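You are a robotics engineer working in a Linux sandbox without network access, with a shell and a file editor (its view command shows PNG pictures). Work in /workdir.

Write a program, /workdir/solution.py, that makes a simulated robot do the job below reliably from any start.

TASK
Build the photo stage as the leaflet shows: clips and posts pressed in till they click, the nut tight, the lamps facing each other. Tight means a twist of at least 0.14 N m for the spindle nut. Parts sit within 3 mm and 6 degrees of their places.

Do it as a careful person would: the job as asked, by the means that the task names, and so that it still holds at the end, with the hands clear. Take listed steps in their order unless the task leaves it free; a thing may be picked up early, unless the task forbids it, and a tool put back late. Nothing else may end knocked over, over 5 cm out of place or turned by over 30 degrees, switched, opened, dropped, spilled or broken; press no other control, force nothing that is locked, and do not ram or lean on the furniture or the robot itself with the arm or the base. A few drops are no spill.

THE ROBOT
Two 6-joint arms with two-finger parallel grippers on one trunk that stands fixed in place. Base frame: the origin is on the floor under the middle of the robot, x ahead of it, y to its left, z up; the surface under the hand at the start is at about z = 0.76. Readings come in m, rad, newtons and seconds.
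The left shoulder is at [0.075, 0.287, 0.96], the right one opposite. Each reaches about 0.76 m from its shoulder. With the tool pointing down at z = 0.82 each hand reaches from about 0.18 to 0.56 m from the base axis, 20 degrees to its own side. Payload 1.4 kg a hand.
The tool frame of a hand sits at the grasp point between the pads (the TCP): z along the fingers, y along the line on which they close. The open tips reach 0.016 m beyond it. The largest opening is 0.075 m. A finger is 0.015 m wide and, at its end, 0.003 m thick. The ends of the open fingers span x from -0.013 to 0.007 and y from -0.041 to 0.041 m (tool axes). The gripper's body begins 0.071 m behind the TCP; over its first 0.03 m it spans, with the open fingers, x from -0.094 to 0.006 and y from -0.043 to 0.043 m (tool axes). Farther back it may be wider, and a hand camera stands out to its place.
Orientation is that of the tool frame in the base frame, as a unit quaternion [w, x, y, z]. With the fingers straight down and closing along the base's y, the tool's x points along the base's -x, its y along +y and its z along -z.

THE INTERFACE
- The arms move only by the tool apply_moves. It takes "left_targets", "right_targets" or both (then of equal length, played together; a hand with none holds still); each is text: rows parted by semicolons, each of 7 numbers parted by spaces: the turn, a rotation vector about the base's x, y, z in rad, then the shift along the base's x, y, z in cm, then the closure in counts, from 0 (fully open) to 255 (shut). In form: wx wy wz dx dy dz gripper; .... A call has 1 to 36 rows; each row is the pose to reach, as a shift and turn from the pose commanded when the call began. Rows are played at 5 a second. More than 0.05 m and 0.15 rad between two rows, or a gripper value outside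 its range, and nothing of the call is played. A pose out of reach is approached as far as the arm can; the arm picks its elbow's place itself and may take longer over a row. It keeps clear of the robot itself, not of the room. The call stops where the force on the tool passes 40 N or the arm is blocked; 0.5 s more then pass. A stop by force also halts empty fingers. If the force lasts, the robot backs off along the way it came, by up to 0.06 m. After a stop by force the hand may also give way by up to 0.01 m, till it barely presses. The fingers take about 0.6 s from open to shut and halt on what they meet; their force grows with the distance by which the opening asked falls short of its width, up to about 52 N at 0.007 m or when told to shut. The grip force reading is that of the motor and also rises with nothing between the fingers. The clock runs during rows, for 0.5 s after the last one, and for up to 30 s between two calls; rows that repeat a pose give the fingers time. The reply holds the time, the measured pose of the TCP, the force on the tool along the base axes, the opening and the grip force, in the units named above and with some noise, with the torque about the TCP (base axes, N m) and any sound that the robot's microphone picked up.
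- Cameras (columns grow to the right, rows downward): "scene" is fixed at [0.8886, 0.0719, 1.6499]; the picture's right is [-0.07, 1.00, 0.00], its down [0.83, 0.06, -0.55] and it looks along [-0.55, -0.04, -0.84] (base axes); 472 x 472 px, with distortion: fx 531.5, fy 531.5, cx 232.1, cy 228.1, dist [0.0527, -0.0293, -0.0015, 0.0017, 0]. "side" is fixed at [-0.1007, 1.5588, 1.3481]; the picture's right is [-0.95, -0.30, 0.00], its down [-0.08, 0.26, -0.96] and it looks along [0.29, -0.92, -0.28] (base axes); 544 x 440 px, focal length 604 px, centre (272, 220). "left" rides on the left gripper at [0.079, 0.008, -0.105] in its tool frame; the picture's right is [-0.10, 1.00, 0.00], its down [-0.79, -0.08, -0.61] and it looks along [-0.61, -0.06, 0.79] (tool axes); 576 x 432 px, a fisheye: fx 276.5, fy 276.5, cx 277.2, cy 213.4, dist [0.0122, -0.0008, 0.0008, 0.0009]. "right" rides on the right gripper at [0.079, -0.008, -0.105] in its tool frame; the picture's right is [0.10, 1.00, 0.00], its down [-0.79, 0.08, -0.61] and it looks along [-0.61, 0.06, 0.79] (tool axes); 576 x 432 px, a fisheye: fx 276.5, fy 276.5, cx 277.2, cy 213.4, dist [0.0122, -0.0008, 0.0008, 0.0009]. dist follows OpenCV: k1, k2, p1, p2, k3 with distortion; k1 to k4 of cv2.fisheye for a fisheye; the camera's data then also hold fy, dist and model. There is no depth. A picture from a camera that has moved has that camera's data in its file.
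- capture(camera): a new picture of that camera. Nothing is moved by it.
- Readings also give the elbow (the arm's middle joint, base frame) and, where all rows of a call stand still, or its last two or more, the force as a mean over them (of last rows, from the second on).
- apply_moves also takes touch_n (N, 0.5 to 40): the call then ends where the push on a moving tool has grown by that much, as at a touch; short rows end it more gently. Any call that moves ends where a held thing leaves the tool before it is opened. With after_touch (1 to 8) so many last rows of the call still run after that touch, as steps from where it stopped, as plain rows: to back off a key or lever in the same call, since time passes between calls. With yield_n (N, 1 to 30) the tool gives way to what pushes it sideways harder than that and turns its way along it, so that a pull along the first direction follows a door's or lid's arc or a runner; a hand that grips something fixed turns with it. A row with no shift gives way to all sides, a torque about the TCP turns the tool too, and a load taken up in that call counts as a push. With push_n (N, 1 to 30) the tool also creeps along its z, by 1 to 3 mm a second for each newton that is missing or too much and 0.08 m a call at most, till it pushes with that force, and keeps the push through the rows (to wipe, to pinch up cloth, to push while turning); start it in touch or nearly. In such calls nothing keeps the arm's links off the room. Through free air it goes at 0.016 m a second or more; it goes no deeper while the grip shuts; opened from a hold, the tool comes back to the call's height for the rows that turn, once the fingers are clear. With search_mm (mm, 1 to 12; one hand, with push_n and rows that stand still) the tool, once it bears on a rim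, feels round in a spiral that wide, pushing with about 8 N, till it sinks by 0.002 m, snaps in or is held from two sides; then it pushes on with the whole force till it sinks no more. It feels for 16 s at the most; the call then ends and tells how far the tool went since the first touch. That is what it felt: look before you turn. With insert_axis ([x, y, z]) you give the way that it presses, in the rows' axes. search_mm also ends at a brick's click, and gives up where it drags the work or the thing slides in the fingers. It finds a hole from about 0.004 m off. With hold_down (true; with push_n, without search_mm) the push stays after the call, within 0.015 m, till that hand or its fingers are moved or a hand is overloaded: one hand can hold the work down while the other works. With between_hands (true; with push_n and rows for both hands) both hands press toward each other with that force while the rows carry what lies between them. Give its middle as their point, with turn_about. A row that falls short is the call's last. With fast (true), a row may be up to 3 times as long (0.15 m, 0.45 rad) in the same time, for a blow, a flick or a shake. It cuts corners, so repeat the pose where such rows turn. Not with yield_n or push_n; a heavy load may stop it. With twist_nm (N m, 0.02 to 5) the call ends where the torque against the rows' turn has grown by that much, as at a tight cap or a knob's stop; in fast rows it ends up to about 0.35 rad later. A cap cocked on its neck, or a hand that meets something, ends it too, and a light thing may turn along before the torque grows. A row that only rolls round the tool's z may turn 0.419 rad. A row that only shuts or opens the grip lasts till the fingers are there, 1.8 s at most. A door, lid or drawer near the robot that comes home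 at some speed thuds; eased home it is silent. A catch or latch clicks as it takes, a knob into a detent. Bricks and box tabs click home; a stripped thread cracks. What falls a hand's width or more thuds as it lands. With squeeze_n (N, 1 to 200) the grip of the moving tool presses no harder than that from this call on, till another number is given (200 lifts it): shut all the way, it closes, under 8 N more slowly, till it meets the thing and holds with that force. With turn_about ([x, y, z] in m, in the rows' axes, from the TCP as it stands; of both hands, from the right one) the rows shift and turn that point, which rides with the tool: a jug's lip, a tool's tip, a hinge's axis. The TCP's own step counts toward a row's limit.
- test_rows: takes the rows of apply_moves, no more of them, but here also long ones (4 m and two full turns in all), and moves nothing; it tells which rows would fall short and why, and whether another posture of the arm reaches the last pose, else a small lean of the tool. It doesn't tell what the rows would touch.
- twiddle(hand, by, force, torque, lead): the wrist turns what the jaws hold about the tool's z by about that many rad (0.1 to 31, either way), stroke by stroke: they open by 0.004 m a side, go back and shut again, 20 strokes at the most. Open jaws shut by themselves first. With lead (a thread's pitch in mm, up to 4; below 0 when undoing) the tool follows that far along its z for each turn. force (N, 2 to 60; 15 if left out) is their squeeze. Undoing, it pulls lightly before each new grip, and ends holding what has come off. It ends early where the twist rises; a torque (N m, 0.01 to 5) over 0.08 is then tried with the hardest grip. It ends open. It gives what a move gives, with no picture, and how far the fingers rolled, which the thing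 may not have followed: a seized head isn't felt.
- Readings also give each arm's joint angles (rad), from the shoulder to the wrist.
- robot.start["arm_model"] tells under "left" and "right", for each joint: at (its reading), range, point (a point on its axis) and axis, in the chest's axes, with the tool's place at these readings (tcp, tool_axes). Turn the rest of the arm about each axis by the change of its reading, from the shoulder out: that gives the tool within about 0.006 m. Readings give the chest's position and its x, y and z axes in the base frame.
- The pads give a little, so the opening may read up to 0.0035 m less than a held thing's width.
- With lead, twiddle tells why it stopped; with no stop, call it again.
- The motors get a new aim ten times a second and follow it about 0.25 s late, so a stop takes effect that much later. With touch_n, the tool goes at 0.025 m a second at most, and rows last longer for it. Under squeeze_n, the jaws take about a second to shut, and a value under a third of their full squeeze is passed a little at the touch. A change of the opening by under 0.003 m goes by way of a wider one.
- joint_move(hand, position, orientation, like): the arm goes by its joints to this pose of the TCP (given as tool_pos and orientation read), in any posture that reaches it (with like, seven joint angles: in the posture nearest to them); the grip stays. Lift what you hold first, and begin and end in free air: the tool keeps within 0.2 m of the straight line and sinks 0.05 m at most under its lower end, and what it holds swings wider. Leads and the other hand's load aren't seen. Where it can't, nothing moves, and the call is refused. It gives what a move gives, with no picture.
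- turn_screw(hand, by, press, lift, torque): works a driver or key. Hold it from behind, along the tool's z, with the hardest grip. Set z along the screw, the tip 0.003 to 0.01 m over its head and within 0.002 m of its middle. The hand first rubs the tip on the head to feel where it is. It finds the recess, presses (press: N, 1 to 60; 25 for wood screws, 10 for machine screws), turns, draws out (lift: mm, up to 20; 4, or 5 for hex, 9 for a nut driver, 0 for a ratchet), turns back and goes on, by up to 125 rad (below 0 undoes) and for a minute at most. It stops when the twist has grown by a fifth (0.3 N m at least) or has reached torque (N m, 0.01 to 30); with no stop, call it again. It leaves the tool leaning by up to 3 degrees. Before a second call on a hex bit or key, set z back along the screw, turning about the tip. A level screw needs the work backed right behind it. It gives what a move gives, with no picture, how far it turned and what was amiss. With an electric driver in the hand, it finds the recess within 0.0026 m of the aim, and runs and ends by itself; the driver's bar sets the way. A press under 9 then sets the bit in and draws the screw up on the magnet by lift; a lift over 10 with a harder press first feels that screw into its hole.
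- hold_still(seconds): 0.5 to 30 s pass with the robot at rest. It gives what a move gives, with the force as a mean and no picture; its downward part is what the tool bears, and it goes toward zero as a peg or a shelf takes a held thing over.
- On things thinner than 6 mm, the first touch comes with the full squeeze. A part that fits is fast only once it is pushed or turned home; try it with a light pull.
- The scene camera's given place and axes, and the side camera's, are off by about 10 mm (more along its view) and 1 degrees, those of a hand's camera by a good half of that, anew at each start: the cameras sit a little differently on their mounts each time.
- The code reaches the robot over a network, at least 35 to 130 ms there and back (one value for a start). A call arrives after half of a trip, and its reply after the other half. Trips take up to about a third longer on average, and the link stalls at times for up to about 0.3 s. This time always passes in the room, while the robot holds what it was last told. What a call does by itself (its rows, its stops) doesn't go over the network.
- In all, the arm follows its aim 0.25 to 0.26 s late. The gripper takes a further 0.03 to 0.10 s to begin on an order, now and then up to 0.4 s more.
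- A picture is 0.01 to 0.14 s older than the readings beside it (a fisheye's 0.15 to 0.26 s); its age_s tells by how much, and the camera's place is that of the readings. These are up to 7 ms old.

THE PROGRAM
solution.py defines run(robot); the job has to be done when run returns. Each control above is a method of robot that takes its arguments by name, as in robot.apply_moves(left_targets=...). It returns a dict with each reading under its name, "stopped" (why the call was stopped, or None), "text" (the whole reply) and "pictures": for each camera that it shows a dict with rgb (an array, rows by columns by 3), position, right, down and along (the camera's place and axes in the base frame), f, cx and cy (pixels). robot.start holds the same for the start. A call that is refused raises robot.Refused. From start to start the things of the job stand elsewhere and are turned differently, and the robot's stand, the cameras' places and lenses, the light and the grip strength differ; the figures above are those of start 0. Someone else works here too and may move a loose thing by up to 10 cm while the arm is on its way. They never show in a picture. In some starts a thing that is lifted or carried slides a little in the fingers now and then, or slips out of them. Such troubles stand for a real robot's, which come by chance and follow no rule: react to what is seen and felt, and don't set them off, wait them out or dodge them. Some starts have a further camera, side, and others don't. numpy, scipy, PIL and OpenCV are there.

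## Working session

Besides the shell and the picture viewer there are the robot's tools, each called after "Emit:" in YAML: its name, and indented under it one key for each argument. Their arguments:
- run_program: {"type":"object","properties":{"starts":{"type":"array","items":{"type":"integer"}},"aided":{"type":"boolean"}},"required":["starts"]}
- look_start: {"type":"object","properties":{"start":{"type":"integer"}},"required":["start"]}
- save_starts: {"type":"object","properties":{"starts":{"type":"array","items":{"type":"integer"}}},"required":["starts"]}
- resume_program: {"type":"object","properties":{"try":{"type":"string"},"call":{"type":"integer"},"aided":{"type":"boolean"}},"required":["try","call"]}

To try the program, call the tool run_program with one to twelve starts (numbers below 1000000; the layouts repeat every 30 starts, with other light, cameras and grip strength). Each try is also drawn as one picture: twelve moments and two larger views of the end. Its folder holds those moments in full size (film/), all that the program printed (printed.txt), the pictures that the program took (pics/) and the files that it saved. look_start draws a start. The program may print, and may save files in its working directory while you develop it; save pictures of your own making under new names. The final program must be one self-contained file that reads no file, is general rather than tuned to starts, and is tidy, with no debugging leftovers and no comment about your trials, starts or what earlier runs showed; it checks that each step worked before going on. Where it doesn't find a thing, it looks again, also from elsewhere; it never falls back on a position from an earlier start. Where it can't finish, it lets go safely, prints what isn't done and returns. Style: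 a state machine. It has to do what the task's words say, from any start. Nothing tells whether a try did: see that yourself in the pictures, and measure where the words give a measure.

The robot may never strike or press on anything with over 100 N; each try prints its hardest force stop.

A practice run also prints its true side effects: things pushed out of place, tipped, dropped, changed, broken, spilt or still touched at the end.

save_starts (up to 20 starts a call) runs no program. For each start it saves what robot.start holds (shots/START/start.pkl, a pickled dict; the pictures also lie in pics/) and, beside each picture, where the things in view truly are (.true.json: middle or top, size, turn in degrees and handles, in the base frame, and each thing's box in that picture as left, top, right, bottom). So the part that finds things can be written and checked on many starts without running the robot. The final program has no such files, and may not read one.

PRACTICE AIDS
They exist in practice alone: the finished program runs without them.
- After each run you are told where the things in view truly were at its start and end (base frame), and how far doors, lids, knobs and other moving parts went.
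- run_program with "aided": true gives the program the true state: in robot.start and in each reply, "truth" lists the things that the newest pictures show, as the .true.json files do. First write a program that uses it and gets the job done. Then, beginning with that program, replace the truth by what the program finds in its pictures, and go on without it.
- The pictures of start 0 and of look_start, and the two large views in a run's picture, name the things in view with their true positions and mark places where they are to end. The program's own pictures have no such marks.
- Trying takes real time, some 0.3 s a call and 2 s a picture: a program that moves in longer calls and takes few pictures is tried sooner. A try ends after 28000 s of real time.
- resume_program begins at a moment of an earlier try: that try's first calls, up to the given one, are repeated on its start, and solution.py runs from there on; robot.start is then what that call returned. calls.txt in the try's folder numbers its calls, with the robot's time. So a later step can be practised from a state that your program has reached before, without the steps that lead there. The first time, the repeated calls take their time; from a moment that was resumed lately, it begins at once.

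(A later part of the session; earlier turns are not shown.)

```bash
cd /workdir; cat src/world.py src/rec.py; cat w6.py; cat build.sh py sub.py
```

```text
# ---------------------------------------------------------------- what is known of the arms and the things
# One Kalman filter holds each arm's errors and each thing's pose. An arm's errors are: joint offsets,
# give under load, play, shift and tilt of its foot, the camera's mount, and a rest that changes as it moves.

OFFSETS, GIVE, PLAY, FOOT, MOUNT, REST = (slice(a, b) for a, b in zip((0, 6, 12, 18, 23, 29), (6, 12, 18, 23, 29, 35)))
ARM_ERRORS = np.r_[[0] * 6, 1, 2, 2, 7, 7, 7, -3, -1.6, -0.5, -2, -3.3, -4.6, [0] * 17] / 1000
ARM_SPREAD = np.r_[[35] * 6, 1, 1.5, 1.5, 4, 4, 4, [2] * 6, 15, 15, 8, 8, 8, 6, 6, 6, 5, 5, 5,
                   2.5, 2.5, 2.5, 0.6, 0.6, 0.6] / 1000


def camera_mount(hand):
    s = SIDE[hand]
    u, _, vt = np.linalg.svd(np.array([[-0.0975 * s, 0.9952, 0], [-0.7868, -0.0770 * s, -0.6123],
                                       [-0.6093, -0.0597 * s, 0.7907]]).T)
    return pose(u @ vt, [0.079, 0.0077 * s, -0.1046])


MOUNTS = {hand: camera_mount(hand) for hand in HANDS}


class Thing:
    """A thing of some kind; T is its pose on its parent, which is the room (None), a hand or another thing."""

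    def __init__(self, name, k):
        self.name, self.kind, self.k, self.solids = name, KINDS[name], k, KINDS[name].solids
        self.parent, self.T, self.found, self.votes = None, np.eye(4), False, 0.0


class World:
    def __init__(self, arms):
        self.arms, self.things = arms, []
        self.k = {hand: np.arange(35) + 35 * i for i, hand in enumerate(HANDS)}
        self.errors = {hand: ARM_ERRORS.copy() for hand in HANDS}
        self.P = np.diag(np.tile(ARM_SPREAD, 2) ** 2)
        self.seen_at = {hand: arms[hand].q for hand in HANDS}

    def add(self, name):
        n = len(self.P)
        self.P = np.pad(self.P, (0, 6))
        self.things.append(Thing(name, np.arange(n, n + 6)))
        return self.things[-1]

    def put(self, thing, parent, T, cov):
        """Notes where a thing is, and forgets what was known of its pose."""
        thing.parent, thing.T, thing.found = parent, T, True
        self.P[thing.k], self.P[:, thing.k] = 0, 0
        self.P[np.ix_(thing.k, thing.k)] = cov

    def loosen(self, thing, cov):
        self.P[np.ix_(thing.k, thing.k)] += cov

    def foot(self, hand, x):
        return nudged(pose(None, shoulder(hand)), np.r_[x[FOOT][:2], 0, x[FOOT][2:]]) @ pose(None, -shoulder(hand))

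    def tool(self, hand, e=0):
        """The true pose of a tool, as far as it is known; e is added to the arm's errors."""
        arm, x = self.arms[hand], self.errors[hand] + e
        angles = arm.q + x[OFFSETS] + x[GIVE] * arm.load + x[PLAY] * arm.play
        return nudged(self.foot(hand, x) @ forward(hand, angles), x[REST])

    def rough_tool(self, hand, q):
        x = self.errors[hand]
        return self.foot(hand, x) @ forward(hand, q + x[OFFSETS])

    def joints_for(self, hand, T, exact=True):
        """The readings at which a tool truly has the pose T, or None."""
        x = self.errors[hand]
        angles = inverse(hand, inv(self.foot(hand, x)) @ nudged(T, -x[REST]))
        if angles is None:
            return None
        q = angles - x[OFFSETS]
        return q - x[GIVE] * weight_torque(hand, q) - x[PLAY] * self.arms[hand].play if exact else q

    def pose(self, who, e=None):
        """Pose in the room of a hand or a thing; e is added to the state."""
        if who is None:
            return np.eye(4)
        if who in HANDS:
            return self.tool(who, 0 if e is None else e[self.k[who]])
        return self.pose(who.parent, e) @ (who.T if e is None else nudged(who.T, e[who.k]))

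    def mount(self, hand, e=None):
        return nudged(MOUNTS[hand], self.errors[hand][MOUNT] + (0 if e is None else e[self.k[hand][MOUNT]]))

    def camera(self, hand, e=None):
        return self.pose(hand, e) @ self.mount(hand, e)

    def states_of(self, who):
        return [] if who is None else list(self.k[who]) if who in HANDS else list(who.k) + self.states_of(who.parent)

    def slopes(self, function, *whom):
        """How a pose, given as a function of the state, moves with the states of hands and things."""
        H, T = np.zeros((6, len(self.P))), function(None)
        for k in set(sum((self.states_of(who) for who in whom), [])):
            e = np.zeros(len(self.P))
            e[k] = 1e-5
            H[:, k] = offset(function(e), T) / 1e-5
        return H

    def sight(self, hand, thing):
        """How a thing would seem to move before a hand's camera with the states."""
        cam = self.camera(hand)
        return self.slopes(lambda e: cam @ inv(self.camera(hand, e)) @ self.pose(thing, e), hand, thing)

    def age(self):
        """Lets each arm's rest error fade with the way that the arm has gone."""
        for hand, arm in self.arms.items():
            keep, k = np.exp(-np.linalg.norm(arm.q - self.seen_at[hand]) / 0.6), self.k[hand][REST]
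            self.errors[hand][REST] *= keep
            self.P[k] *= keep
            self.P[:, k] *= keep
            self.P[k, k] += (1 - keep ** 2) * ARM_SPREAD[REST] ** 2
            self.seen_at[hand] = arm.q

    def learn(self, H, info, pull, noise):
        """Takes in a measurement of H times the state, given by its information and its pull."""
        damp = np.linalg.inv(np.eye(len(info)) + info @ noise)
        info, pull = damp @ info, damp @ pull
        cross = self.P @ H.T
        gain = cross @ np.linalg.inv(np.eye(len(info)) + info @ H @ cross)
        e = gain @ pull
        self.P -= gain @ info @ cross.T
        self.P = (self.P + self.P.T) / 2
        for hand in HANDS:
            self.errors[hand] += e[self.k[hand]]
        for thing in self.things:
            thing.T = nudged(thing.T, e[thing.k])

    def bodies(self, but=None):
        """All that could hide a thing from a camera."""
        hands = [(finger_solids(round(arm.width * 1000)), self.pose(hand)) for hand, arm in self.arms.items()]
        return hands + [(t.solids, self.pose(t)) for t in self.things if t.found and t is not but]

    def match(self, view, thing, start=None, search=True, move=None):
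        """Fits a thing's outline to a picture near where it is thought to be; move is a spread that it may have gone by."""
        H = self.sight(view.hand, thing)
        cov = 2 * H @ self.P @ H.T + spread(0.3, 0.3, 0.4, 0.4)
        if move is not None:
            cov += H[:, thing.k] @ move @ H[:, thing.k].T
        match = fit(view, self.camera(view.hand), thing.solids, self.pose(thing), cov, self.bodies(thing),
                    start, search)
        match.H = H
        return match

    def believe(self, view, thing, match):
        """Takes in a match; blur makes a thing's size, and so its distance, the less sure the smaller it is."""
        ray = match.T[:3, 3] - self.camera(view.hand)[:3, 3]
        pixels = np.ptp(match.line.at(match.T)[0], axis=0).max() / 2 + 1
        noise = np.diag(np.r_[[0.1 / pixels] * 3, [0.1 * np.linalg.norm(ray) / view.f[0]] * 3] ** 2)
        noise[3:, 3:] += np.outer(ray, ray) * (0.25 / pixels) ** 2
        self.learn(match.H, match.info, match.pull, noise)

    def note_height(self, thing, host, miss):
        """Takes in that a held thing, by its touch, is higher over its host than thought."""
        H = self.slopes(lambda e: inv(self.pose(host, e)) @ self.pose(thing, e), thing, host)[5:]
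        info = np.array([[1 / 0.001 ** 2]])
        self.learn(H, info, info[0] * miss, np.zeros((1, 1)))

    def check_mount(self, view):
        """Learns how a camera sits from the open fingers in its picture."""
        hand = view.hand
        cam = self.mount(hand)
        H = self.slopes(lambda e: cam @ inv(self.mount(hand, e)), hand)
        match = fit(view, cam, self.arms[hand].width, np.eye(4), 2 * H @ self.P @ H.T + spread(0.1, 0.1, 0.3, 0.3),
                    outline=FingerOutline)
        if match.quality > 0.8:
            self.learn(H, match.info, match.pull, spread(0.05, 0.05, 0.1, 0.1))
        return match.quality > 0.8


# ---- dev only
import resource,pickle,time,traceback,io,zlib,base64
class Rec:
    def __init__(s,robot):
        s.r=robot; s.start=robot.start; s.Refused=robot.Refused; s.log=[]; s.n=0; s.t0=time.time(); s.t=0; s.out=open('trace.txt','w')
    def __getattr__(s,name):
        f=getattr(s.r,name)
        def call(**kw):
            try: r=f(**kw)
            except s.Refused as e:
                s.say('REFUSED',name,e); raise
            s.n+=1; s.t=r.get('time',s.t)
            k={a:b for a,b in r.items() if a not in('pictures','text') and (a!='truth' or name=='capture')}
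            k['pictures']={c:{a:b for a,b in p.items() if a!='rgb'} for c,p in r.get('pictures',{}).items()}
            s.log.append(dict(n=s.n,name=name,kw=kw,reply=k))
            if r.get('stopped') or any('reach' in a for a in r): s.say('STOP',r.get('stopped'),[a for a in r if 'reach' in a])
            if r.get('heard'): s.say('HEARD',r['heard'])
            return r
        return call
    def say(s,*a):
        print(s.n,'%.0f'%s.t,*a,file=s.out); s.out.flush()
    def note(s,**kw): s.log.append(dict(n=s.n,name='note',**kw))
    def save(s): pickle.dump(s.log,open('log.pkl','wb'))
REC=[None]; DEPTH=[0]
def say(*a): REC[0].say('  '*DEPTH[0]+' '.join(map(str,a)))
def fmt(x):
    if isinstance(x,Step): return x.title
    if isinstance(x,Thing): return x.name
    if isinstance(x,Option): return 'Opt(%s %.2f w%.0f z%s%s at %s)'%(x.hand,x.cost,x.grasp.width*1000,fmt((x.pose@x.grasp.T)[:3,2]),' rough'*x.grasp.rough,fmt(x.pose[:3,3]))
    if isinstance(x,Plan): return 'Plan(%s, %s, %s)'%(fmt(x.take),x.way,fmt(x.then))
    if isinstance(x,View): return 'view#%s'%getattr(x,'n','')
    if isinstance(x,np.ndarray): return np.array2string(x[:3,3] if x.shape==(4,4) else x,precision=4,suppress_small=True,threshold=8,max_line_width=200)
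    if isinstance(x,(float,np.floating)): return '%.4g'%x
    if isinstance(x,(tuple,list)): return '('+','.join(map(fmt,x[:6]))+')'
    if isinstance(x,(Grasp,Guess,map)): return type(x).__name__
    return str(x)
def trace(cls,name,after=None):
    f=getattr(cls,name)
    def g(self,*a,**k):
        DEPTH[0]+=1; n0=REC[0].n
        try: r=f(self,*a,**k)
        except Exception as e:
            DEPTH[0]-=1; say('[%d]'%n0,name,fmt(a),'RAISED',repr(e)); raise
        DEPTH[0]-=1; say('[%d]'%n0,name,fmt(a),'->',fmt(r),after(self,*a) if after else ''); return r
    setattr(cls,name,g)
def where(self,*a):
    st=self.step
    if st is None or st.thing is None or not st.thing.found: return ''
    e=offset(self.world.pose(st.thing),nearest_turn(st.thing.kind,self.goal(st),self.world.pose(st.thing)))
    return '| off deg %s mm %s'%(np.degrees(e[:3]).round(1),(e[3:]*1000).round(1))
def held(self,hand,*a):
    return where(self)+' strain %s'%(self.arms[hand].strain*STIFFNESS).round(2)
_send=Arm.send
def send(self,aims,grip=None,**o):
    q0=self.q; r=_send(self,aims,grip,**o)
    self.robot.note(kind='send',hand=self.hand,q0=q0,q=self.q,aim=self.aim,rows=len(aims),width=self.width,f=self.reply[self.hand+'_wrist_force'],t=self.reply[self.hand+'_ft_torque'])
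    return r
Arm.send=send
_look=Body.look
def look(self,hand):
    v=_look(self,hand); w=self.world; v.n=self.robot.n; self.robot.pics=getattr(self.robot,'pics',0)+1 if 'pics' in self.robot.__dict__ else 1
    say('look',hand,'pic',self.robot.pics)
    self.robot.note(kind='look',hand=hand,tag=None,cam=w.camera(hand),tools={h:w.tool(h) for h in HANDS},
          arms={h:{k:x for k,x in a.__dict__.items() if k not in('robot','reply','mate')} for h,a in self.arms.items()},errors=copy.deepcopy(w.errors),
          things=[(t.name,t.found,t.parent if not isinstance(t.parent,Thing) else w.things.index(t.parent),t.T.copy(),w.pose(t)) for t in w.things])
    return v
Body.look=look
_match=World.match
def match(self,view,thing,start=None,search=True,move=None):
    m=_match(self,view,thing,start,search,move); e=offset(m.T,self.pose(thing))
    say('  match',thing.name,'loose'*(move is not None),'q %.2f n %d s %.2f'%(m.quality,m.count,m.score),np.degrees(e[:3]).round(1),(e[3:]*1000).round(1))
    REC[0].note(kind='match',view=getattr(view,'n',0),thing=thing.name,index=self.things.index(thing),T=m.T,T0=self.pose(thing),cam=self.camera(view.hand),score=m.score,quality=m.quality,loose=move is not None)
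    return m
World.match=match
_settle=Finder.settle
def settle(self,thing,guess):
    _settle(self,thing,guess); say('found',thing.name,'%.2f'%guess.score,fmt(apply(thing.T,thing.kind.middle)),'z',fmt(thing.T[:3,2]),'x',fmt(thing.T[:3,0]))
Finder.settle=settle
for n in ('grip','put_down','hand_over','set_aside','watch','check_mount','mistaken','press_top','examine','fault','find_all','seek','tighten','stroke','find_board','calibrate','set_right','way_to','find_base','back_off','centre','bother','park','shove','pinch'):
    trace(World if n=='check_mount' else Job,n)
for n in ('land','enter','slide_home','start_thread','aim_at','sight','insert'): trace(Job,n,where)
for n in ('dip','push','reach','touch_down'): trace(Job,n,held)
trace(Job,'close_on',lambda s,t,h,g:'width %.1f of %.1f'%(s.arms[h].width*1000,g.width*1000))
trace(Job,'best_stroke'); trace(Planner,'plan')
class Freezer(pickle.Pickler):
    def persistent_id(s,o):
        if o is REC[0]: return ('robot',)
        if isinstance(o,type) and globals().get(o.__name__) is o: return ('class',o.__name__)
        for n,k in KINDS.items():
            if o is k: return ('kind',n)
            if o is k.solids: return ('solids',n)
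        if isinstance(o,dict) and 'pictures' in o: return ('reply',)
        if isinstance(o,View): return ('none',)
class Thawer(pickle.Unpickler):
    def persistent_load(s,p):
        return {'robot':lambda:REC[0],'class':lambda:globals()[p[1]],'kind':lambda:KINDS[p[1]],'solids':lambda:KINDS[p[1]].solids,'reply':lambda:REC[0].start,'none':lambda:None}[p[0]]()
def freeze(x):
    b=io.BytesIO(); Freezer(b).dump(x); return zlib.compress(b.getvalue(),1)
def thaw(b): return Thawer(io.BytesIO(zlib.decompress(b))).load()
RESUME=None; STOP_AFTER=None; SKIP=(); LIMIT=3500
def skipping(job):
    for hand in HANDS:
        if job.load(hand): job.set_aside(job.load(hand))
    job.retreating()
    bad=[job.step]
    for s in job.steps:
        if s.host in bad or any(m in bad for m in s.marks) or s.name=='plinth' and any(b.name=='nut' for b in bad) or s.name=='platter' and any(b.name=='ring' for b in bad): bad.append(s)
    for s in bad: s.done=True; s.skipped=True; print('SKIPPED',s.title)
    return job.choosing
def run(robot):
    rec=REC[0]=Rec(robot)
    if RESUME: job,state=thaw(base64.b64decode(RESUME)); state=getattr(job,state); [a.read(robot.start) for a in job.arms.values()]
    else: job=Job(rec); state=job.starting
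    for s in job.steps:
        if s.title in SKIP: s.done=s.skipped=True
    try:
        while state:
            name=state.__name__
            if name=='giving_up' and job.step and not getattr(job.step,'skipped',0) and rec.t<LIMIT: state=functools.partial(skipping,job); name='skipping'
            if name=='checking' and any(getattr(s,'skipped',0) for s in job.steps): state,name=job.leaving,'leaving'
            if rec.t>LIMIT and name in('planning','verifying'): print('TIME'); state,name=job.giving_up,'giving_up'
            say('==',name,fmt(job.step),'wall %.0f cpu %.0f mem %.0f'%(time.time()-rec.t0,time.process_time(),resource.getrusage(0).ru_maxrss/1024))
            if not job.shots and name not in('starting','skipping'): rec.note(kind='state',state=name,step=fmt(job.step),job=freeze((job,name)))
            if name=='finishing':
                print('%s %.0f;'%(job.step.title,rec.t),end=' '); rec.save()
                if job.step.title==STOP_AFTER: break
            try: state=state()
            except (Trouble,rec.Refused) as trouble:
                say('TROUBLE',trouble); state=job.troubled(state,trouble)
    except Exception:
        print(traceback.format_exc()[-900:]); say(traceback.format_exc())
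    print('undone',[s.title for s in job.steps if not s.done or getattr(s,'skipped',0)],'calls',rec.n,'t',round(rec.t),'wall',round(time.time()-rec.t0))
    rec.save()
from js import *
import re
np.set_printoptions(precision=0,suppress=True,linewidth=220)
for run in sorted(glob.glob('runs/01[45]_*')):
  run=run[5:]; tx=open(f'runs/{run}/trace.txt').read(); L=None
  for n,h,miss,rest in re.findall(r'^(\d+) \d+ +\[\d+\] reach \((\w+),.*-> ([\d.]+) (.*)',tx,re.M):
    if float(miss)<0.005: continue
    L=L or getlog(run); n=int(n)
    try: job=job_at(L,n)
    except Exception as e: print(run,n,'no',e); continue
    w=job.world
    lk=[e for e in L if e.get('kind')=='look' and e['n']<=n][-1]; w.errors=lk['errors']
    for t,x in zip(w.things,lk['things']):
        if t.parent is None and x[2] is None: t.T=x[3]
    for hh in HANDS:
        e=[e for e in L if e.get('kind')=='send' and e['n']<=n and e['hand']==hh][-1]; a=w.arms[hh]; a.aim=e['aim']
        a.read([x for x in L if x['name']=='apply_moves' and x['n']==e['n']][0]['reply'] if any(x['name']=='apply_moves' and x['n']==e['n'] for x in L) else a.reply)
    a=w.arms[h]; T=w.tool(h); room=Room(w,h); B=room.balls(h,a.q,T,a.width); out=[]
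    for name,solids,P in [('stand',STAND,np.eye(4))]+[(t.name,t.solids,w.pose(t)) for t in w.things if t.found and t.parent!=h]:
        d=np.min([s.depth(apply(inv(P),B[:-5,:3]))-B[:-5,3] for s in solids if s.thick],0); i=d.argmin()
        if d[i]<0.025: out.append('%s %.0f at %s r%.0f'%(name,1000*d[i],1000*apply(inv(T),B[i,:3]),1000*B[i,3])+(' top %s'%(1000*apply(inv(T)@P,(0,0,.085))) if name=='post' else '')+(' w%s'%(1000*B[i,:3]) if name=='stand' else ''))
    r=a.reply; print(run,n,h,miss,'w%.0f'%(a.width*1000),'F',T[:3,:3].T@r[h+'_wrist_force'],'M',1000*T[:3,:3].T@r[h+'_ft_torque'],'|','; '.join(out))
#!/bin/bash
cd /workdir/src; cat kin.py cam.py fit.py parts.py arm.py world.py find.py ground.py room.py plan.py seats.py body.py survey.py search.py skills.py fitter.py job.py $(for f in "$@"; do echo $f.py; done) > ../solution.py; cd ..; python -c "import solution"
#!/bin/bash
cd /workdir; OMP_NUM_THREADS=1 PYTHONPATH=/workdir:$PYTHONPATH python "$@"
def sub(f,a,b):
    f='/workdir/src/'+f+'.py'
    s=open(f).read(); assert s.count(a)==1,(f,a,s.count(a)); open(f,'w').write(s.replace(a,b))
```

```bash
cd /workdir; time ./py w6.py 2>&1 | cut -c1-330; cat js.py lg.py tv.sh
```

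```text
014_start13 442 left 0.007368 w36 F [ 16.  12. -29.] M [ 1798. -3598.  -385.] | stand 10 at [-85.  37. -81.] r12 w[206. 249. 794.]; board 3 at [ -6. -21.  16.] r0; clip 1 at [ -6. -18.  16.] r0
014_start13 1248 right 0.006241 w60 F [  7.   1. -10.] M [ -411. -1213.  -246.] | lamp 7 at [-18. -30.   3.] r0
014_start13 1269 right 0.007381 w59 F [ 8. -2. -4.] M [-356. -917. -166.] | lamp 6 at [ -6. -30.  16.] r0
014_start13 1280 right 0.01724 w60 F [  9.  -1. -12.] M [ -656. -1546.  -229.] | lamp 5 at [-13. -30.  -3.] r0
014_start13 1320 right 0.00505 w59 F [ 8. -2. -4.] M [-319. -903. -143.] | board 15 at [-85.  37. -81.] r12; lamp 6 at [-18. -30.   3.] r0
014_start16 785 right 0.007648 w16 F [ 4. -1. -9.] M [ 19. -42.  98.] | backdrop 2 at [-25.   8. -18.] r0
014_start16 790 right 0.02448 w17 F [  5.   4. -16.] M [ 78. -78.  -6.] | backdrop -2 at [-52.   7. -81.] r12
014_start16 806 right 0.01038 w17 F [-0.  2. -0.] M [ 16. -69.   6.] | backdrop 1 at [  6.   8. -27.] r0
014_start19 549 right 0.02022 w60 F [-0. -7. -7.] M [-149.   80.  -38.] | lamp -1 at [  6. -30.   3.] r0
014_start19 578 right 0.01301 w48 F [-3. -1. -8.] M [-212.   18.  158.] | lamp -3 at [ 6. 24.  8.] r0
014_start24 401 left 0.006802 w46 F [1. 0. 0.] M [44.  7. 23.] | base 17 at [ -3. -23.   8.] r0; ring 19 at [  6. -26.  16.] r0; platter 3 at [  6. -23.  16.] r0; nut 7 at [ -3. -23.   8.] r0
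014_start24 437 left 0.005544 w46 F [ 4.  4. -2.] M [24. 36. -1.] | base 17 at [ 6. 23. 16.] r0; platter 11 at [ 6. 26. 16.] r0; nut 7 at [ 6. 23. 16.] r0
014_start24 455 left 0.00985 w46 F [ 3.  3. -1.] M [  38.  -31. -107.] | base 14 at [ -6. -23.  16.] r0; ring 16 at [  6. -26.  16.] r0; platter 2 at [  0. -23.  16.] r0; nut 5 at [ -6. -23.  16.] r0
014_start24 521 left 0.006207 w46 F [ 0.  1. -1.] M [-2. 43. 68.] | base 17 at [  6. -23.  16.] r0; ring 17 at [  6. -26.  16.] r0; platter 3 at [  6. -23.  16.] r0; nut 8 at [  6. -23.  16.] r0
014_start24 577 left 0.008324 w46 F [-0.  0. -1.] M [-49.  15.  47.] | base 13 at [ 6. 23. 16.] r0; ring 24 at [ 6. 26. 16.] r0; platter 7 at [ 6. 26. 16.] r0; nut 4 at [ 6. 23. 16.] r0
014_start24 1018 left 0.006431 w61 F [ 7. -4. -8.] M [ -441. -1081.   -50.] | base 7 at [-80. -58. -70.] r0; board 12 at [-85. -37. -81.] r12; platter 24 at [ -57.  -39. -157.] r36; lamp 6 at [ -4.  30. -18.] r0
014_start24 1030 left 0.005182 w60 F [  5.  -2. -10.] M [ -679. -1244.  -160.] | base 9 at [-80. -57. -70.] r0; board 12 at [-85.  37. -81.] r12; lamp 5 at [ 6. 30. 16.] r0
014_start24 1176 left 0.01682 w23 F [ -1.   3. -10.] M [110.  99. -31.] | blue 5 at [  6. -12.  16.] r0
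015_start10 618 left 0.01591 w59 F [  3.   3. -10.] M [ 496. -945.  -92.] | stand 12 at [  86.    8. -114.] r22 w[213.  78. 919.]; board 24 at [  6. -32.  16.] r0; post 16 at [-73. -29. -60.] r0 top [-92. -34. -51.]; lamp 4 at [ -6. -30.  16.] r0
015_start10 627 left 0.01536 w60 F [  4.   3. -15.] M [  637. -1583.  -249.] | stand 12 at [  86.    8. -114.] r22 w[216.  80. 919.]; board 25 at [  6. -33.  16.] r0; post 13 at [-73. -30. -60.] r0 top [-89. -34. -51.]; lamp 4 at [  6. -30.  16.] r0
015_start10 685 left 0.01702 w60 F [  4.   5. -13.] M [  701. -1175.  -275.] | stand 13 at [  86.    8. -114.] r22 w[215.  81. 920.]; board 25 at [  6. -33.  16.] r0; post 15 at [-73. -30. -60.] r0 top [-90. -37. -51.]; lamp 1 at [  6. -30.  16.] r0
015_start10 694 left 0.01508 w59 F [  4.   5. -16.] M [  867. -1731.  -234.] | stand 11 at [  86.    8. -114.] r22 w[215.  80. 918.]; board 24 at [  6. -32.  16.] r0; post 13 at [-73. -29. -60.] r0 top [-90. -34. -51.]; lamp 4 at [  6. -30.  16.] r0
015_start10 712 left 0.01504 w60 F [  4.   4. -16.] M [  747. -1689.  -208.] | stand 12 at [  86.    8. -114.] r22 w[217.  79. 919.]; base 24 at [-23. -36.  -3.] r0; board 25 at [  6. -33.  16.] r0; post 12 at [-73. -30. -60.] r0 top [-88. -34. -51.]; lamp 5 at [-18. -30.   3.] r0
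015_start13 464 left 0.008141 w37 F [ 13.   8. -15.] M [  917. -2119.  -109.] | base 10 at [-41. -37. -37.] r0; board 8 at [-6. 21. 16.] r0; clip 5 at [-10. -18.   3.] r0
015_start13 473 left 0.01185 w37 F [ 11.   5. -15.] M [  818. -1918.   -30.] | base 10 at [-41. -37. -37.] r0; board 15 at [-85. -37. -81.] r12; clip 6 at [-13. -18.   8.] r0; backdrop 23 at [ -23.   -9. -191.] r36
015_start13 496 left 0.006809 w37 F [ 11.  10. -18.] M [ 1145. -2290.  -201.] | base 11 at [-41. -37. -37.] r0; board 6 at [ -6. -21.  16.] r0; clip 5 at [-13. -18.   8.] r0
015_start27 454 left 0.01008 w38 F [  9.   8. -16.] M [  955. -2014.  -381.] | board 9 at [ -6. -22.  16.] r0; clip 2 at [ -6. -19.  16.] r0
015_start27 465 left 0.005269 w37 F [  9.  10. -17.] M [ 1145. -2122.  -539.] | board 5 at [ -6. -21.  16.] r0; clip 2 at [-10. -19.  12.] r0
015_start7 466 left 0.01891 w37 F [ 12.   6. -18.] M [  985. -2329.  -255.] | base 23 at [-41. -37. -37.] r0; board 14 at [-85. -37. -81.] r12; clip 6 at [-6. 18. 16.] r0; backdrop 5 at [ -20.   -4. -191.] r36
015_start7 484 left 0.02576 w37 F [ 14.   8. -19.] M [ 1121. -2590.  -221.] | base 21 at [-35. -40. -48.] r0; board 14 at [-85. -37. -81.] r12; clip 6 at [-18.  18.   3.] r0; backdrop 6 at [ -19.   -4. -190.] r36
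015_start7 493 left 0.01854 w37 F [ 15.  11. -21.] M [ 1399. -2855.  -393.] | base 24 at [-35. -40. -48.] r0; board 15 at [-85. -37. -81.] r12; clip 4 at [-13. -18.   8.] r0; backdrop 6 at [ -20.   -4. -191.] r36
015_start7 512 left 0.02258 w38 F [ 13.   8. -18.] M [  960. -2261.  -194.] | base 24 at [-35. -41. -48.] r0; board 14 at [-85. -37. -81.] r12; clip 6 at [-10.  19.  12.] r0; backdrop 3 at [ -19.   -5. -190.] r36
015_start7 524 left 0.005358 w37 F [ 12.   9. -14.] M [  850. -2010.  -283.] | base 22 at [-35. -40. -48.] r0; board 6 at [-6. 21. 16.] r0; clip 4 at [  6. -19.  16.] r0; backdrop 21 at [ -24.   -3. -195.] r36
"""job(run,n): the job as frozen at the last state before call n"""
from lg import *
src=open('/workdir/src/rec.py').read()
import io,zlib
REC=[type('R',(),{'start':{}})()]
exec(src[src.index('class Thawer'):src.index('RESUME=')])
def job_at(L,n):
    e=[e for e in L if e.get('kind')=='state' and e['n']<=n][-1]
    return thaw(e['job'])[0]
from dev import *
def getlog(run):
    L=pickle.load(open(f'/workdir/runs/{run}/log.pkl','rb'))
    return L
def looks(run,L=None):
    L=L or getlog(run);out=[]
    caps={e['n']:e for e in L if e['name']=='capture'}
    files=sorted(f for f in glob.glob(f'/workdir/runs/{run}/pics/*.png') if not os.path.basename(f).startswith('000'))
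    files.sort(key=lambda f:int(os.path.basename(f).split('_')[0]))
    for e,f in zip([e for e in L if e.get('kind')=='look'],files):
        p=dict(caps[e['n']]['reply']['pictures'][e['hand']]);p['rgb']=cv2.imread(f)[...,::-1].copy();e['view']=View(p);e['view'].hand=e['hand'];e['file']=f;e['truth']=caps[e['n']]['reply'].get('truth');out.append(e)
    return out
#!/bin/bash
# tv.sh RUN n0 n1 [pattern to drop]
awk -v a=$2 -v b=$3 '$1>=a && $1<=b' /workdir/runs/$1/trace.txt | grep -v "${4:-match\|look \|park\|== \(planning\|choosing\)\|bother\|fault\|examine}" | sed 's/(left,\[[^]]*\],/(L,/; s/(right,\[[^]]*\],/(R,/; s/,\[[-0-9. ]*\])/)/; s/ off deg//; s/  */ /g; s/strain \[0. 0. 0. 0. 0. 0.\]//; s/wall.*//' | cut -c1-${W:-170}
real	0m0.864s
user	0m0.799s
sys	0m0.061s
```

```bash
cd /workdir; cat src/kin.py src/survey.py; cat p1.py
```

```text
import collections
import copy
import functools
import itertools

import numpy as np
import cv2
from scipy.spatial import ConvexHull
from scipy.spatial.distance import cdist
from scipy.spatial.transform import Rotation

HANDS = ('left', 'right')
SIDE = {'left': 1.0, 'right': -1.0}
OTHER = {'left': 'right', 'right': 'left'}
UP = np.array([0.0, 0.0, 1.0])
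DOWN = np.diag([-1.0, 1.0, -1.0])


# ---------------------------------------------------------------- geometry

def rot(v):
    return cv2.Rodrigues(np.asarray(v, float))[0]


def rotvec(R):
    v = np.array([R[2, 1] - R[1, 2], R[0, 2] - R[2, 0], R[1, 0] - R[0, 1]]) / 2
    sin, cos = np.sqrt(v @ v), (R[0, 0] + R[1, 1] + R[2, 2] - 1) / 2
    if cos < -0.9:
        return Rotation.from_matrix(R).as_rotvec()
    return v * (np.arctan2(sin, cos) / sin if sin > 1e-9 else 1.0)


def rx(a):
    c, s = np.cos(a), np.sin(a)
    return np.array([[1, 0, 0], [0, c, -s], [0, s, c]])


def ry(a):
    c, s = np.cos(a), np.sin(a)
    return np.array([[c, 0, s], [0, 1, 0], [-s, 0, c]])


def rz(a):
    c, s = np.cos(a), np.sin(a)
    return np.array([[c, -s, 0], [s, c, 0], [0, 0, 1]])


def pose(R=None, p=(0, 0, 0)):
    T = np.eye(4)
    if R is not None:
        T[:3, :3] = R
    T[:3, 3] = p
    return T


def inv(T):
    return pose(T[:3, :3].T, -T[:3, :3].T @ T[:3, 3])


def apply(T, pts):
    return np.asarray(pts, float) @ T[:3, :3].T + T[:3, 3]


def shifted(T, d):
    return pose(T[:3, :3], T[:3, 3] + d)


def unit(v):
    v = np.asarray(v, float)
    return v / (np.linalg.norm(v, axis=-1, keepdims=True) + 1e-12)


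def wrap(a, period=2 * np.pi):
    return (a + period / 2) % period - period / 2


def gap(A, B):
    """Distance and angle between two poses."""
    return np.linalg.norm(A[:3, 3] - B[:3, 3]), np.linalg.norm(rotvec(A[:3, :3] @ B[:3, :3].T))


def nudged(T, e):
    """A pose turned about its own origin by e[:3] and shifted by e[3:]."""
    return pose(rot(e[:3]) @ T[:3, :3], T[:3, 3] + e[3:])


def offset(A, B):
    """The nudge that takes pose B to pose A."""
    return np.r_[rotvec(A[:3, :3] @ B[:3, :3].T), A[:3, 3] - B[:3, 3]]


def spread(tilt, turn, level, height):
    """A covariance of nudges from standard deviations in degrees and mm."""
    return np.diag(np.r_[np.radians([tilt, tilt, turn]), np.array([level, level, height]) / 1000] ** 2)


def about(cov, lever):
    """A covariance of nudges about some point, as seen at another that lies by the lever from it."""
    A = np.eye(6)
    A[3:, :3] = np.cross(np.eye(3), lever).T
    return A @ cov @ A.T


def heading_of(T):
    return np.arctan2(T[1, 0], T[0, 0])


def between(A, B, s):
    return pose(rot(s * rotvec(B[:3, :3] @ A[:3, :3].T)) @ A[:3, :3], (1 - s) * A[:3, 3] + s * B[:3, 3])


# ---------------------------------------------------------------- arm kinematics
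# Joint angles are kept as turns about the base's own axes, the same for both arms:
# shoulder yaw, three pitches, wrist swing, wrist roll.

UPPER, FORE, FORE_RISE = 0.264, np.hypot(0.245, 0.06), np.arctan2(0.06, 0.245)
WRIST_DROP, TCP_AT = 0.074, np.array([0.044, 0.0, 0.1663])
Q_LOW = np.array([-2.5, -1.53, 0.035, -1.535, -1.535, -2.059])
Q_HIGH = np.array([2.5, 2.05, 3.05, 1.535, 1.535, 2.059])


def shoulder(hand):
    return np.array([0.06, 0.3 * SIDE[hand], 0.96])


def joints_of(hand, read):
    s = SIDE[hand]
    return np.array([-s * read[0], read[1], read[3], read[4], s * (read[5] - np.pi / 2), s * read[6]])


def chain(hand, q):
    """Points on the joint axes, the axes and the tool pose."""
    R1 = rz(q[0])
    p1 = shoulder(hand)
    p2 = p1 + 0.02 * R1[:, 0]
    p3 = p2 + R1 @ ry(q[1]) @ [0, 0, UPPER]
    p4 = p3 + R1 @ ry(q[1] + q[2] - np.pi / 2 - FORE_RISE) @ [FORE, 0, 0]
    R4 = R1 @ ry(q[1] + q[2] + q[3] - np.pi)
    p5 = p4 - WRIST_DROP * R4[:, 2]
    R5 = R4 @ rx(q[4])
    R = R5 @ rz(q[5]) @ DOWN
    points = np.array([p1, p2, p3, p4, p5, p5])
    axes = np.array([UP, R1[:, 1], R1[:, 1], R1[:, 1], R4[:, 0], R5[:, 2]])
    return points, axes, pose(R, p5 + R @ TCP_AT)


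def forward(hand, q):
    return chain(hand, q)[2]


def jacobian(hand, q, at=None):
    """Turn and shift of the tool (or of a point that rides with it) for each joint."""
    points, axes, T = chain(hand, q)
    return np.vstack([axes.T, np.cross(axes, (T[:3, 3] if at is None else at) - points).T])


def weight_torque(hand, q):
    """Roughly what the links' weight does to each joint, in N m."""
    P, axes, T = chain(hand, q)
    links = [(1, 1.2, (P[1] + P[2]) / 2), (2, 1.0, (P[2] + P[3]) / 2), (3, 0.45, (P[3] + P[4]) / 2),
             (5, 1.0, apply(T, [-0.035, 0, -0.1]))]
    return sum(9.81 * mass * (np.arange(6) <= last) * (axes * np.cross(UP, centre - P)).sum(1)
               for last, mass, centre in links)


def inverse(hand, T):
    """Joint angles for a tool pose, or None where the arm is too short."""
    w = T[:3, 3] - T[:3, :3] @ TCP_AT - shoulder(hand)
    yaw = np.arctan2(w[1], w[0])
    M = rz(-yaw) @ T[:3, :3] @ DOWN
    swing = -np.arcsin(np.clip(M[1, 2], -1, 1))
    pitch, roll = np.arctan2(M[0, 2], M[2, 2]), np.arctan2(M[1, 0], M[1, 1])
    r = np.hypot(w[0], w[1]) + WRIST_DROP * np.sin(pitch) - 0.02
    z = w[2] + WRIST_DROP * np.cos(pitch)
    c = (r * r + z * z - UPPER ** 2 - FORE ** 2) / (2 * UPPER * FORE)
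    if abs(c) > 1:
        return None
    bend = np.arccos(c)
    q2 = np.arctan2(r, z) - np.arctan2(FORE * np.sin(bend), UPPER + FORE * c)
    q3 = bend + FORE_RISE
    return np.array([yaw, q2, q3, wrap(pitch + np.pi - q2 - q3), swing, roll])


def leeway(q):
    """How far (rad) the arm is from its joint ends, from being stretched out, and from folding its hand onto it."""
    if q is None:
        return -1.0
    return min((q - Q_LOW).min(), (Q_HIGH - q).min(), 0.5 * (q[2] - FORE_RISE - 0.15), 1.255 + 0.3 * q[2] - q[3])


def read_pose(reply, hand):
    w, x, y, z = reply[hand + '_orientation']
    return pose(Rotation.from_quat([x, y, z, w]).as_matrix(), reply[hand + '_tool_pos'])


def tool_pose(p, heading, lean):
    """Fingers down with their back to the heading, then leant out along it."""
    return pose(rz(heading) @ ry(-lean) @ DOWN, p)


# ---------------------------------------------------------------- getting one's bearings

class Surveyor(Body):
    """Learns the arms' errors from pictures of the base."""

    def __init__(self, robot):
        super().__init__(robot)
        self.base, self.board = self.world.add('base'), self.world.add('board')
        self.shots, self.grasp = [], None

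    def calibrate_mount(self, hand):
        for lean, y in ((1.0, 0.25), (1.2, 0.4), (0.8, 0.15), (1.4, 0.3)):
            self.travel_to(hand, tool_pose([0.42, y * SIDE[hand], 1.1], 0, lean))
            if self.world.check_mount(self.look(hand)):
                return

    def sight_base(self, view, searching):
        """Takes in the base from a picture; searching, also where it is far from where it was thought to be."""
        world, base, cam = self.world, self.base, self.world.camera(view.hand)
        matches = [world.match(view, base)] if base.found else []
        if searching and not any(m.quality > 0.75 for m in matches):
            for T in base_guesses(view, cam):
                guess = fit(view, cam, base.solids, T, spread(2, 1, 3, 5), world.bodies(base))
                if guess.quality > 0.6 and not base.found:
                    world.put(base, None, pose(rz(heading_of(guess.T)), np.r_[guess.T[:2, 3], BASE_TOP]),
                              spread(0.05, 10, 50, 0.3))
                if guess.quality > 0.6:
                    matches.append(world.match(view, base, guess.T, False))
        best = max(matches, key=lambda m: m.quality, default=None)
        if best is None or best.quality < 0.6 or best.count < 60:
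            return False
        world.believe(view, base, best)
        return True

    def shoot(self, hand):
        """A picture that is kept, with the arm's state, to be gone over again."""
        view = self.look(hand)
        self.shots.append((view, {h: copy.copy(arm) for h, arm in self.arms.items()}))
        return view

    def overlook(self, hand, target, near=0.28):
        """Goes high over a place, to look down on it as steeply as may be; tells whether it could."""
        room = Room(self.world, hand, other=False)
        views = [(unit(target - (T @ MOUNTS[hand])[:3, 3])[2] + 0.1 * abs(q[5]), q)
                 for q, T in viewpoints(self.world, hand, target, near, near + 0.09, self.chance, 500, (-0.1, 0.7))
                 if T[2, 3] > 0.95]
        for _, q in sorted(views, key=lambda view: view[0]):
            if room.clearance(q, OPENING, far=0.05) > 0.04:
                self.park(OTHER[hand])
                self.travel(hand, q, OPENING)
                return True
        return False

    def find_base(self, hand):
        """Looks down on the table here and there until the base shows."""
        places = [np.array([x, y, BASE_TOP]) for x, y in ((0.47, 0.1), (0.47, -0.05), (0.47, 0.25), (0.35, 0.1),
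                                                          (0.58, 0.1), (0.45, -0.2), (0.4, 0.35))]
        for place in [self.base.T[:3, 3]] * self.base.found + places:
            if self.overlook(hand, place, 0.33) and self.sight_base(self.shoot(hand), True):
                return
        raise Trouble('the base is not to be seen')

    def calibrate(self, hand, count=7):
        """Looks at the base from postures that lie far apart."""
        self.find_base(hand)
        room, middle = Room(self.world, hand), self.base.T[:3, 3]
        choices = [q for q, T in viewpoints(self.world, hand, middle, 0.24, 0.36, self.chance, 400)
                   if T[2, 3] > 0.94 and T[0, 3] < middle[0] + 0.03 and room.clearance(q, OPENING, far=0.05) > 0.04]
        tried, taken, scale = [self.arms[hand].q], 1, np.array([2, 1.5, 1.5, 1, 1, 0.5])
        while taken < count and len(tried) < 2 * count and choices:
            tried.append(choices.pop(cdist(choices * scale, tried * scale).min(1).argmax()))
            self.travel(hand, tried[-1])
            taken += self.sight_base(self.shoot(hand), True)
        if taken < 4:
            raise Trouble('too few pictures of the base')

    def review(self):
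        """Goes over the kept pictures again, now that the errors are roughly known."""
        world, now = self.world, dict(self.arms)
        for hand in HANDS:
            k = np.delete(world.k[hand], MOUNT)
            world.P[k], world.P[:, k] = 0, 0
            world.P[k, k] = (np.delete(ARM_SPREAD, MOUNT) * 0.7) ** 2
        world.put(self.base, None, self.base.T, spread(0.05, 1, 5, 0.3))
        for searching in (True, False):
            for view, arms in self.shots:
                self.arms.update(arms)
                world.age()
                self.sight_base(view, searching)
                self.place(view)
        self.arms.update(now)
        world.age()

    def survey(self, places):
        """Yields pictures from over some places, each while its hand is still there: the nearer hand, if it can."""
        for place in sorted(places, key=lambda place: place[1]):
            for hand in sorted(HANDS, key=lambda hand: np.linalg.norm(shoulder(hand) - place)):
                if self.overlook(hand, place):
                    view = self.look(hand)
                    self.sight_base(view, False)
                    self.place(view)
                    yield view
                    break
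"""planner on the true layouts"""
import os,time
os.environ['PARTS']='kin cam fit parts arm world find room plan seats'
from dev import *
import importlib.util
def truth(s):
    T={}
    for c in ['scene','left','right','side']:
        try: d=json.load(open(f'/workdir/shots/{s}/pics/000_{c}.true.json'))
        except: continue
        for t in d['things']: T[(t['name'],tuple(t['centre']))]=t
    return list(T.values())
KIND={'bearing ring':'ring','white platter':'platter','spindle nut':'nut','red plinth':'plinth','lamp post':'post','yellow card clip':'clip','lamp head':'lamp','orange filter':'orange','blue filter':'blue','green backdrop':'backdrop'}
def true_pose(t,k=0):
    n=KIND[t['name']];K=KINDS[n];yaw=np.radians(t['yaw'])
    if n=='clip' and t['tilt']>60:
        r=K.rests[2 if t['foot_top_z'][1]-t['foot_top_z'][0]>.0225 else 1]
        return pose(rz(yaw),t['centre'][:2]+[t['foot_top_z'][0]])@r
    return pose(rz(yaw),t['centre'][:2]+[max(t['foot_top_z'][0],BOARD if t['tilt']>3 else 0)])
def make_world(s):
    class R: start=load(s)
    arms={h:Arm(R,h) for h in HANDS}; w=World(arms); tr=truth(s)
    b=[t for t in tr if t['name']=='stage base'][0]; base=w.add('base'); w.put(base,None,pose(rz(np.radians(b['yaw']+90)),b['centre'][:2]+[BASE_TOP]),spread(1,1,1,1))
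    b=[t for t in tr if 'backdrop' in t['name']][0]; board=w.add('board'); w.put(board,None,pose(rz(np.radians(b['yaw'])),b['centre'][:2]+[BOARD])@pose(None,[-.055,-.293,0]),spread(1,1,1,1))
    for t in tr:
        if t['name'] in KIND: w.put(w.add(KIND[t['name']]),None,true_pose(t),spread(1,1,1,1))
    return w,base,board
def lean(o): return int(round(np.degrees(np.arccos(-(o.pose@o.grasp.T)[2,2]))))
if __name__=='__main__':
  for s in eval(sys.argv[1]):
    w,base,board=make_world(s); out=[]; t0=time.time()
    for st in leaflet_steps():
        c=[t for t in w.things if t.name==st.name and t.parent is None]; t1=time.time()
        if not c: out.append(st.name+' unseen'); st.thing=w.add(st.name); w.put(st.thing,st.host.thing if st.host else base,st.seat,spread(1,1,1,1)); continue
        host=st.host.thing if st.host else base; goal=w.pose(host)@st.seat
        th=st.thing=min(c,key=lambda t:np.linalg.norm(t.T[:3,3]-goal[:3,3])); g=None; txt=''
        try:
            for i in range(6):
                p=Planner(w,th,board).plan(goal,st,g)
                if g is None: txt+=f'{p.take.hand[0].upper()}{lean(p.take)}'+'r'*p.take.grasp.rough+(f'({p.take.cost:.1f})' if p.take.cost>1.3 else '')
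                if p.way=='seat': txt+=f'>{lean(p.then)}'+(f'({p.then.cost:.1f})' if p.then.cost>1.3 else ''); break
                if p.way in('board','rake'): txt+='_' if p.way=='board' else 'RAKE'; w.put(th,None,p.then.pose,spread(1,1,1,1)); g=None
                else: txt+='~'+p.then.hand[0].upper(); g=p.then.grasp; w.put(th,p.then.hand,inv(g.T),spread(1,1,1,1))
            else: txt+=' LOOP'
        except Trouble as e: txt+=' FAIL'
        out.append(st.name[:4]+':'+txt+('[%.0fs]'%(time.time()-t1) if time.time()-t1>8 else '')); w.put(th,host,st.seat,spread(1,1,1,1))
    print(s,' '.join(out),'%.0fs'%(time.time()-t0),flush=True)
```

```bash
cd /workdir; cat w1.py w3.py w5.py; ./py w1.py | cut -c1-250 | tail -8; grep -n "== .*post" runs/015_start15/trace.txt | cut -c1-60 | head -30
```

```text
from lg import *
import glob
np.set_printoptions(precision=3,suppress=True,linewidth=220)
for run in sorted(glob.glob('runs/01[245]_*')):
    run=run[5:]; L=getlog(run); st={}; last=None
    for i,e in enumerate(L):
        if e['name']=='apply_moves':
            r=e['reply']; k=[a for a in r if 'reach' in a]
            if k:
                h='left' if 'left' in k[0] else 'right'; o=OTHER[h]
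                q={x:joints_of(x,r[x+'_joint angles']) for x in HANDS}
                B={x:np.concatenate([moved(forward(x,q[x]),hand_balls(x,round(r[x+'_width']*1000))),arm_balls(x,q[x])]) for x in HANDS}
                gaps=cdist(B[h][:,:3],B[o][:,:3])-B[h][:,3:]-B[o][:,3]
                key=(h,tuple(q[o].round(1)))
                if key!=last: print(run,e['n'],h,r[k[0]],'q',q[h],'lee %.2f'%leeway(q[h]),'other',q[o],'gap hh %.0f  h-link %.0f link-h %.0f ll %.0f'%tuple(1000*x for x in (gaps[:-10,:-10].min(),gaps[:-10,-10:].min(),gaps[-10:,:-10].min(),gaps[-10:,-10:].min())))
                last=key
from lg import *
import glob,re
np.set_printoptions(precision=1,suppress=True,linewidth=220)
NAME={'post':'lamp post','lamp':'lamp head','clip':'yellow card clip','ring':'bearing ring','orange':'orange filter','blue':'blue filter','backdrop':'green backdrop','platter':'white platter'}
run,kind,n0,n1=sys.argv[1],sys.argv[2],int(sys.argv[3]),int(sys.argv[4])
L=getlog(run); caps={e['n']:e for e in L if e['name']=='capture'}
for e in L:
    if e.get('kind')=='look' and n0<=e['n']<=n1:
        tr=caps[e['n']]['reply'].get('truth') or []
        b=[t for t in tr if t['name']=='stage base']
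        B=e['things'][0][4]
        for name,found,parent,T,P in e['things']:
            if name==kind and parent in HANDS and b:
                m=apply(P,KINDS[kind].middle)-B[:3,3]; m=rz(np.radians(b[0]['yaw']+90)-heading_of(B))@m
                c=[t for t in tr if t['name']==NAME[kind]]
                if not c: continue
                t=min(c,key=lambda t:np.linalg.norm(np.array(t['centre'])-np.r_[b[0]['centre'][:2],.788]-m))
                tm=np.array(t['centre'])-np.r_[b[0]['centre'][:2],.788]
                print(e['n'],e['hand'][0],'est-true',1000*(m-tm),'tilt est',np.degrees(P[:2,2]),'true',t['tilt'],'in hand',1000*T[:3,3],np.degrees(np.arctan2(T[0,2],-T[2,2])).round(1),np.degrees(T[1,2]).round(1), {k:v for k,v in t.items() if k not in('name','centre','tilt','box','size')} if len(sys.argv)>5 else '')
from lg import *
import glob,re
np.set_printoptions(precision=1,suppress=True,linewidth=220)
for run in sorted(glob.glob('runs/'+sys.argv[1]+'_*')):
  run=run[5:]; L=getlog(run); caps={e['n']:e for e in L if e['name']=='capture'}; tx=open(f'runs/{run}/trace.txt').read()
  for n1,n0,title in re.findall(r'^(\d+) \d+ +\[(\d+)\] insert \((\w+ post)',tx,re.M):
    n0,n1=int(n0),int(n1); pecks=len([m for m in re.findall(r'^(\d+) \d+ +\[\d+\] land',tx,re.M) if n0<=int(m)<=n1])
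    out=[]
    for e in L:
        if e.get('kind')=='look' and n0<=e['n']<=n1 and len(out)<4:
            tr=caps[e['n']]['reply'].get('truth') or []; b=[t for t in tr if t['name']=='stage base']; B=e['things'][0][4]
            M=[m for m in L if m.get('kind')=='match' and m['view']==e['n'] and m['thing']=='post' and not m['loose']]
            for name,found,parent,T,P in e['things']:
                if name=='post' and parent in HANDS:
                    c=[t for t in tr if t['name']=='lamp post']; s=''
                    if c and b:
                        m=apply(P,KINDS['post'].middle)-B[:3,3]; m=rz(np.radians(b[0]['yaw']+90)-heading_of(B))@m
                        t=min(c,key=lambda t:np.linalg.norm(np.array(t['centre'])-np.r_[b[0]['centre'][:2],.788]-m))
                        s='e%.1f t%.0f/%d'%(1000*np.linalg.norm((m-np.array(t['centre'])+np.r_[b[0]['centre'][:2],.788])[:2]),np.degrees(np.arccos(P[2,2])),t['tilt'])
                    out.append('%s %5.1f %s q%.2f n%d'%(e['hand'][0],np.degrees(np.arctan2(T[0,2],-T[2,2])),s,M[0]['quality'] if M else 0,0))
    print(run[:3]+run[9:],title[0],'%2d'%pecks,' | '.join(o[:-3] for o in out))
014_start13 1184 right row 14 (row 14: the arm would meet the robot's body; short by 0.013 m and 0.0 rad) q [ 1.185  0.461  1.895  0.298 -0.749 -1.086] lee 0.75 other [ 0.26   0.267  1.854  1.141 -1.004 -1.737] gap hh 149  h-link 179 link-h 242 ll 22
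014_start19 627 right row 9 (row 9: the arm would meet the robot's body; short by 0.015 m and 0.052 rad) q [ 1.614  0.183  1.6    1.377 -0.045  0.01 ] lee 0.16 other [ 0.693 -0.14   1.672  1.201 -0.042 -0.049] gap hh 317  h-link 164 link-h 365 ll 197
015_start20 692 left row 5 (row 5: the arm would meet the other arm; short by 0.005 m and 0.017 rad) q [-0.675  0.632  1.34   1.196  0.078 -0.819] lee 0.34 other [0.298 0.693 1.295 0.908 0.976 1.051] gap hh 39  h-link 128 link-h 106 ll 152
015_start23 675 right row 1 (row 1: the arm would meet the other arm; short by 0.003 m and 0.0 rad) q [0.813 0.881 1.035 1.122 0.005 0.501] lee 0.32 other [-0.176  0.15   2.154  0.476 -0.962 -0.977] gap hh 21  h-link 130 link-h 86 ll 140
015_start23 736 right row 2 (row 2: the arm would meet the other arm; short by 0.008 m and 0.017 rad) q [ 0.815  0.895  0.995  1.147 -0.     0.436] lee 0.30 other [-0.173  0.15   2.149  0.48  -0.962 -0.979] gap hh 19  h-link 128 link-h 86 ll 138
015_start23 947 right row 3 (row 3: joint 4 at its end (1 is at the shoulder); short by 0.006 m and 0.017 rad) q [ 1.157  0.766  1.178  1.503 -0.637 -1.918] lee 0.03 other [ 0.656 -0.15   1.655  1.162 -0.016 -0.096] gap hh 251  h-link 170 link-h 250 
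015_start6 850 right row 5 (row 5: the arm would meet the other arm; short by 0.004 m and 0.0 rad) q [ 0.785  0.649  1.194  1.068 -0.267 -0.757] lee 0.40 other [-0.206  0.759  1.021  1.391 -1.026 -1.492] gap hh 33  h-link 117 link-h 117 ll 154
015_start7 885 right row 3 (row 3: the arm would meet the other arm; short by 0.004 m and 0.0 rad) q [ 0.937  0.712  1.14   0.881 -0.382 -0.883] lee 0.37 other [-0.052  0.471  1.464  1.201 -0.993 -1.583] gap hh 29  h-link 117 link-h 123 ll 158
669:501 1023 == planning left post wall 2821 cpu 128 mem 241
671:501 1023 == taking left post wall 2826 cpu 131 mem 241
681:514 1069 == planning left post wall 2898 cpu 132 mem 241
683:514 1069 == seating left post wall 2898 cpu 132 mem 241
857:669 1336 == retreating left post wall 3724 cpu 146 mem 2
858:670 1338 == planning left post wall 3729 cpu 146 mem 241
860:670 1338 == seating left post wall 3729 cpu 146 mem 241
969:754 1476 == pressing left post wall 4201 cpu 155 mem 241
979:764 1491 == finishing left post wall 4243 cpu 156 mem 24
980:764 1491 == choosing left post wall 4243 cpu 156 mem 241
981:764 1491 == planning right post wall 4243 cpu 156 mem 24
983:764 1491 == taking right post wall 4248 cpu 159 mem 241
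991:773 1514 == planning right post wall 4301 cpu 160 mem 24
993:773 1514 == seating right post wall 4301 cpu 160 mem 241
1046:797 1563 == finishing right post wall 4446 cpu 166 mem 
1047:797 1563 == choosing right post wall 4446 cpu 166 mem 2
```

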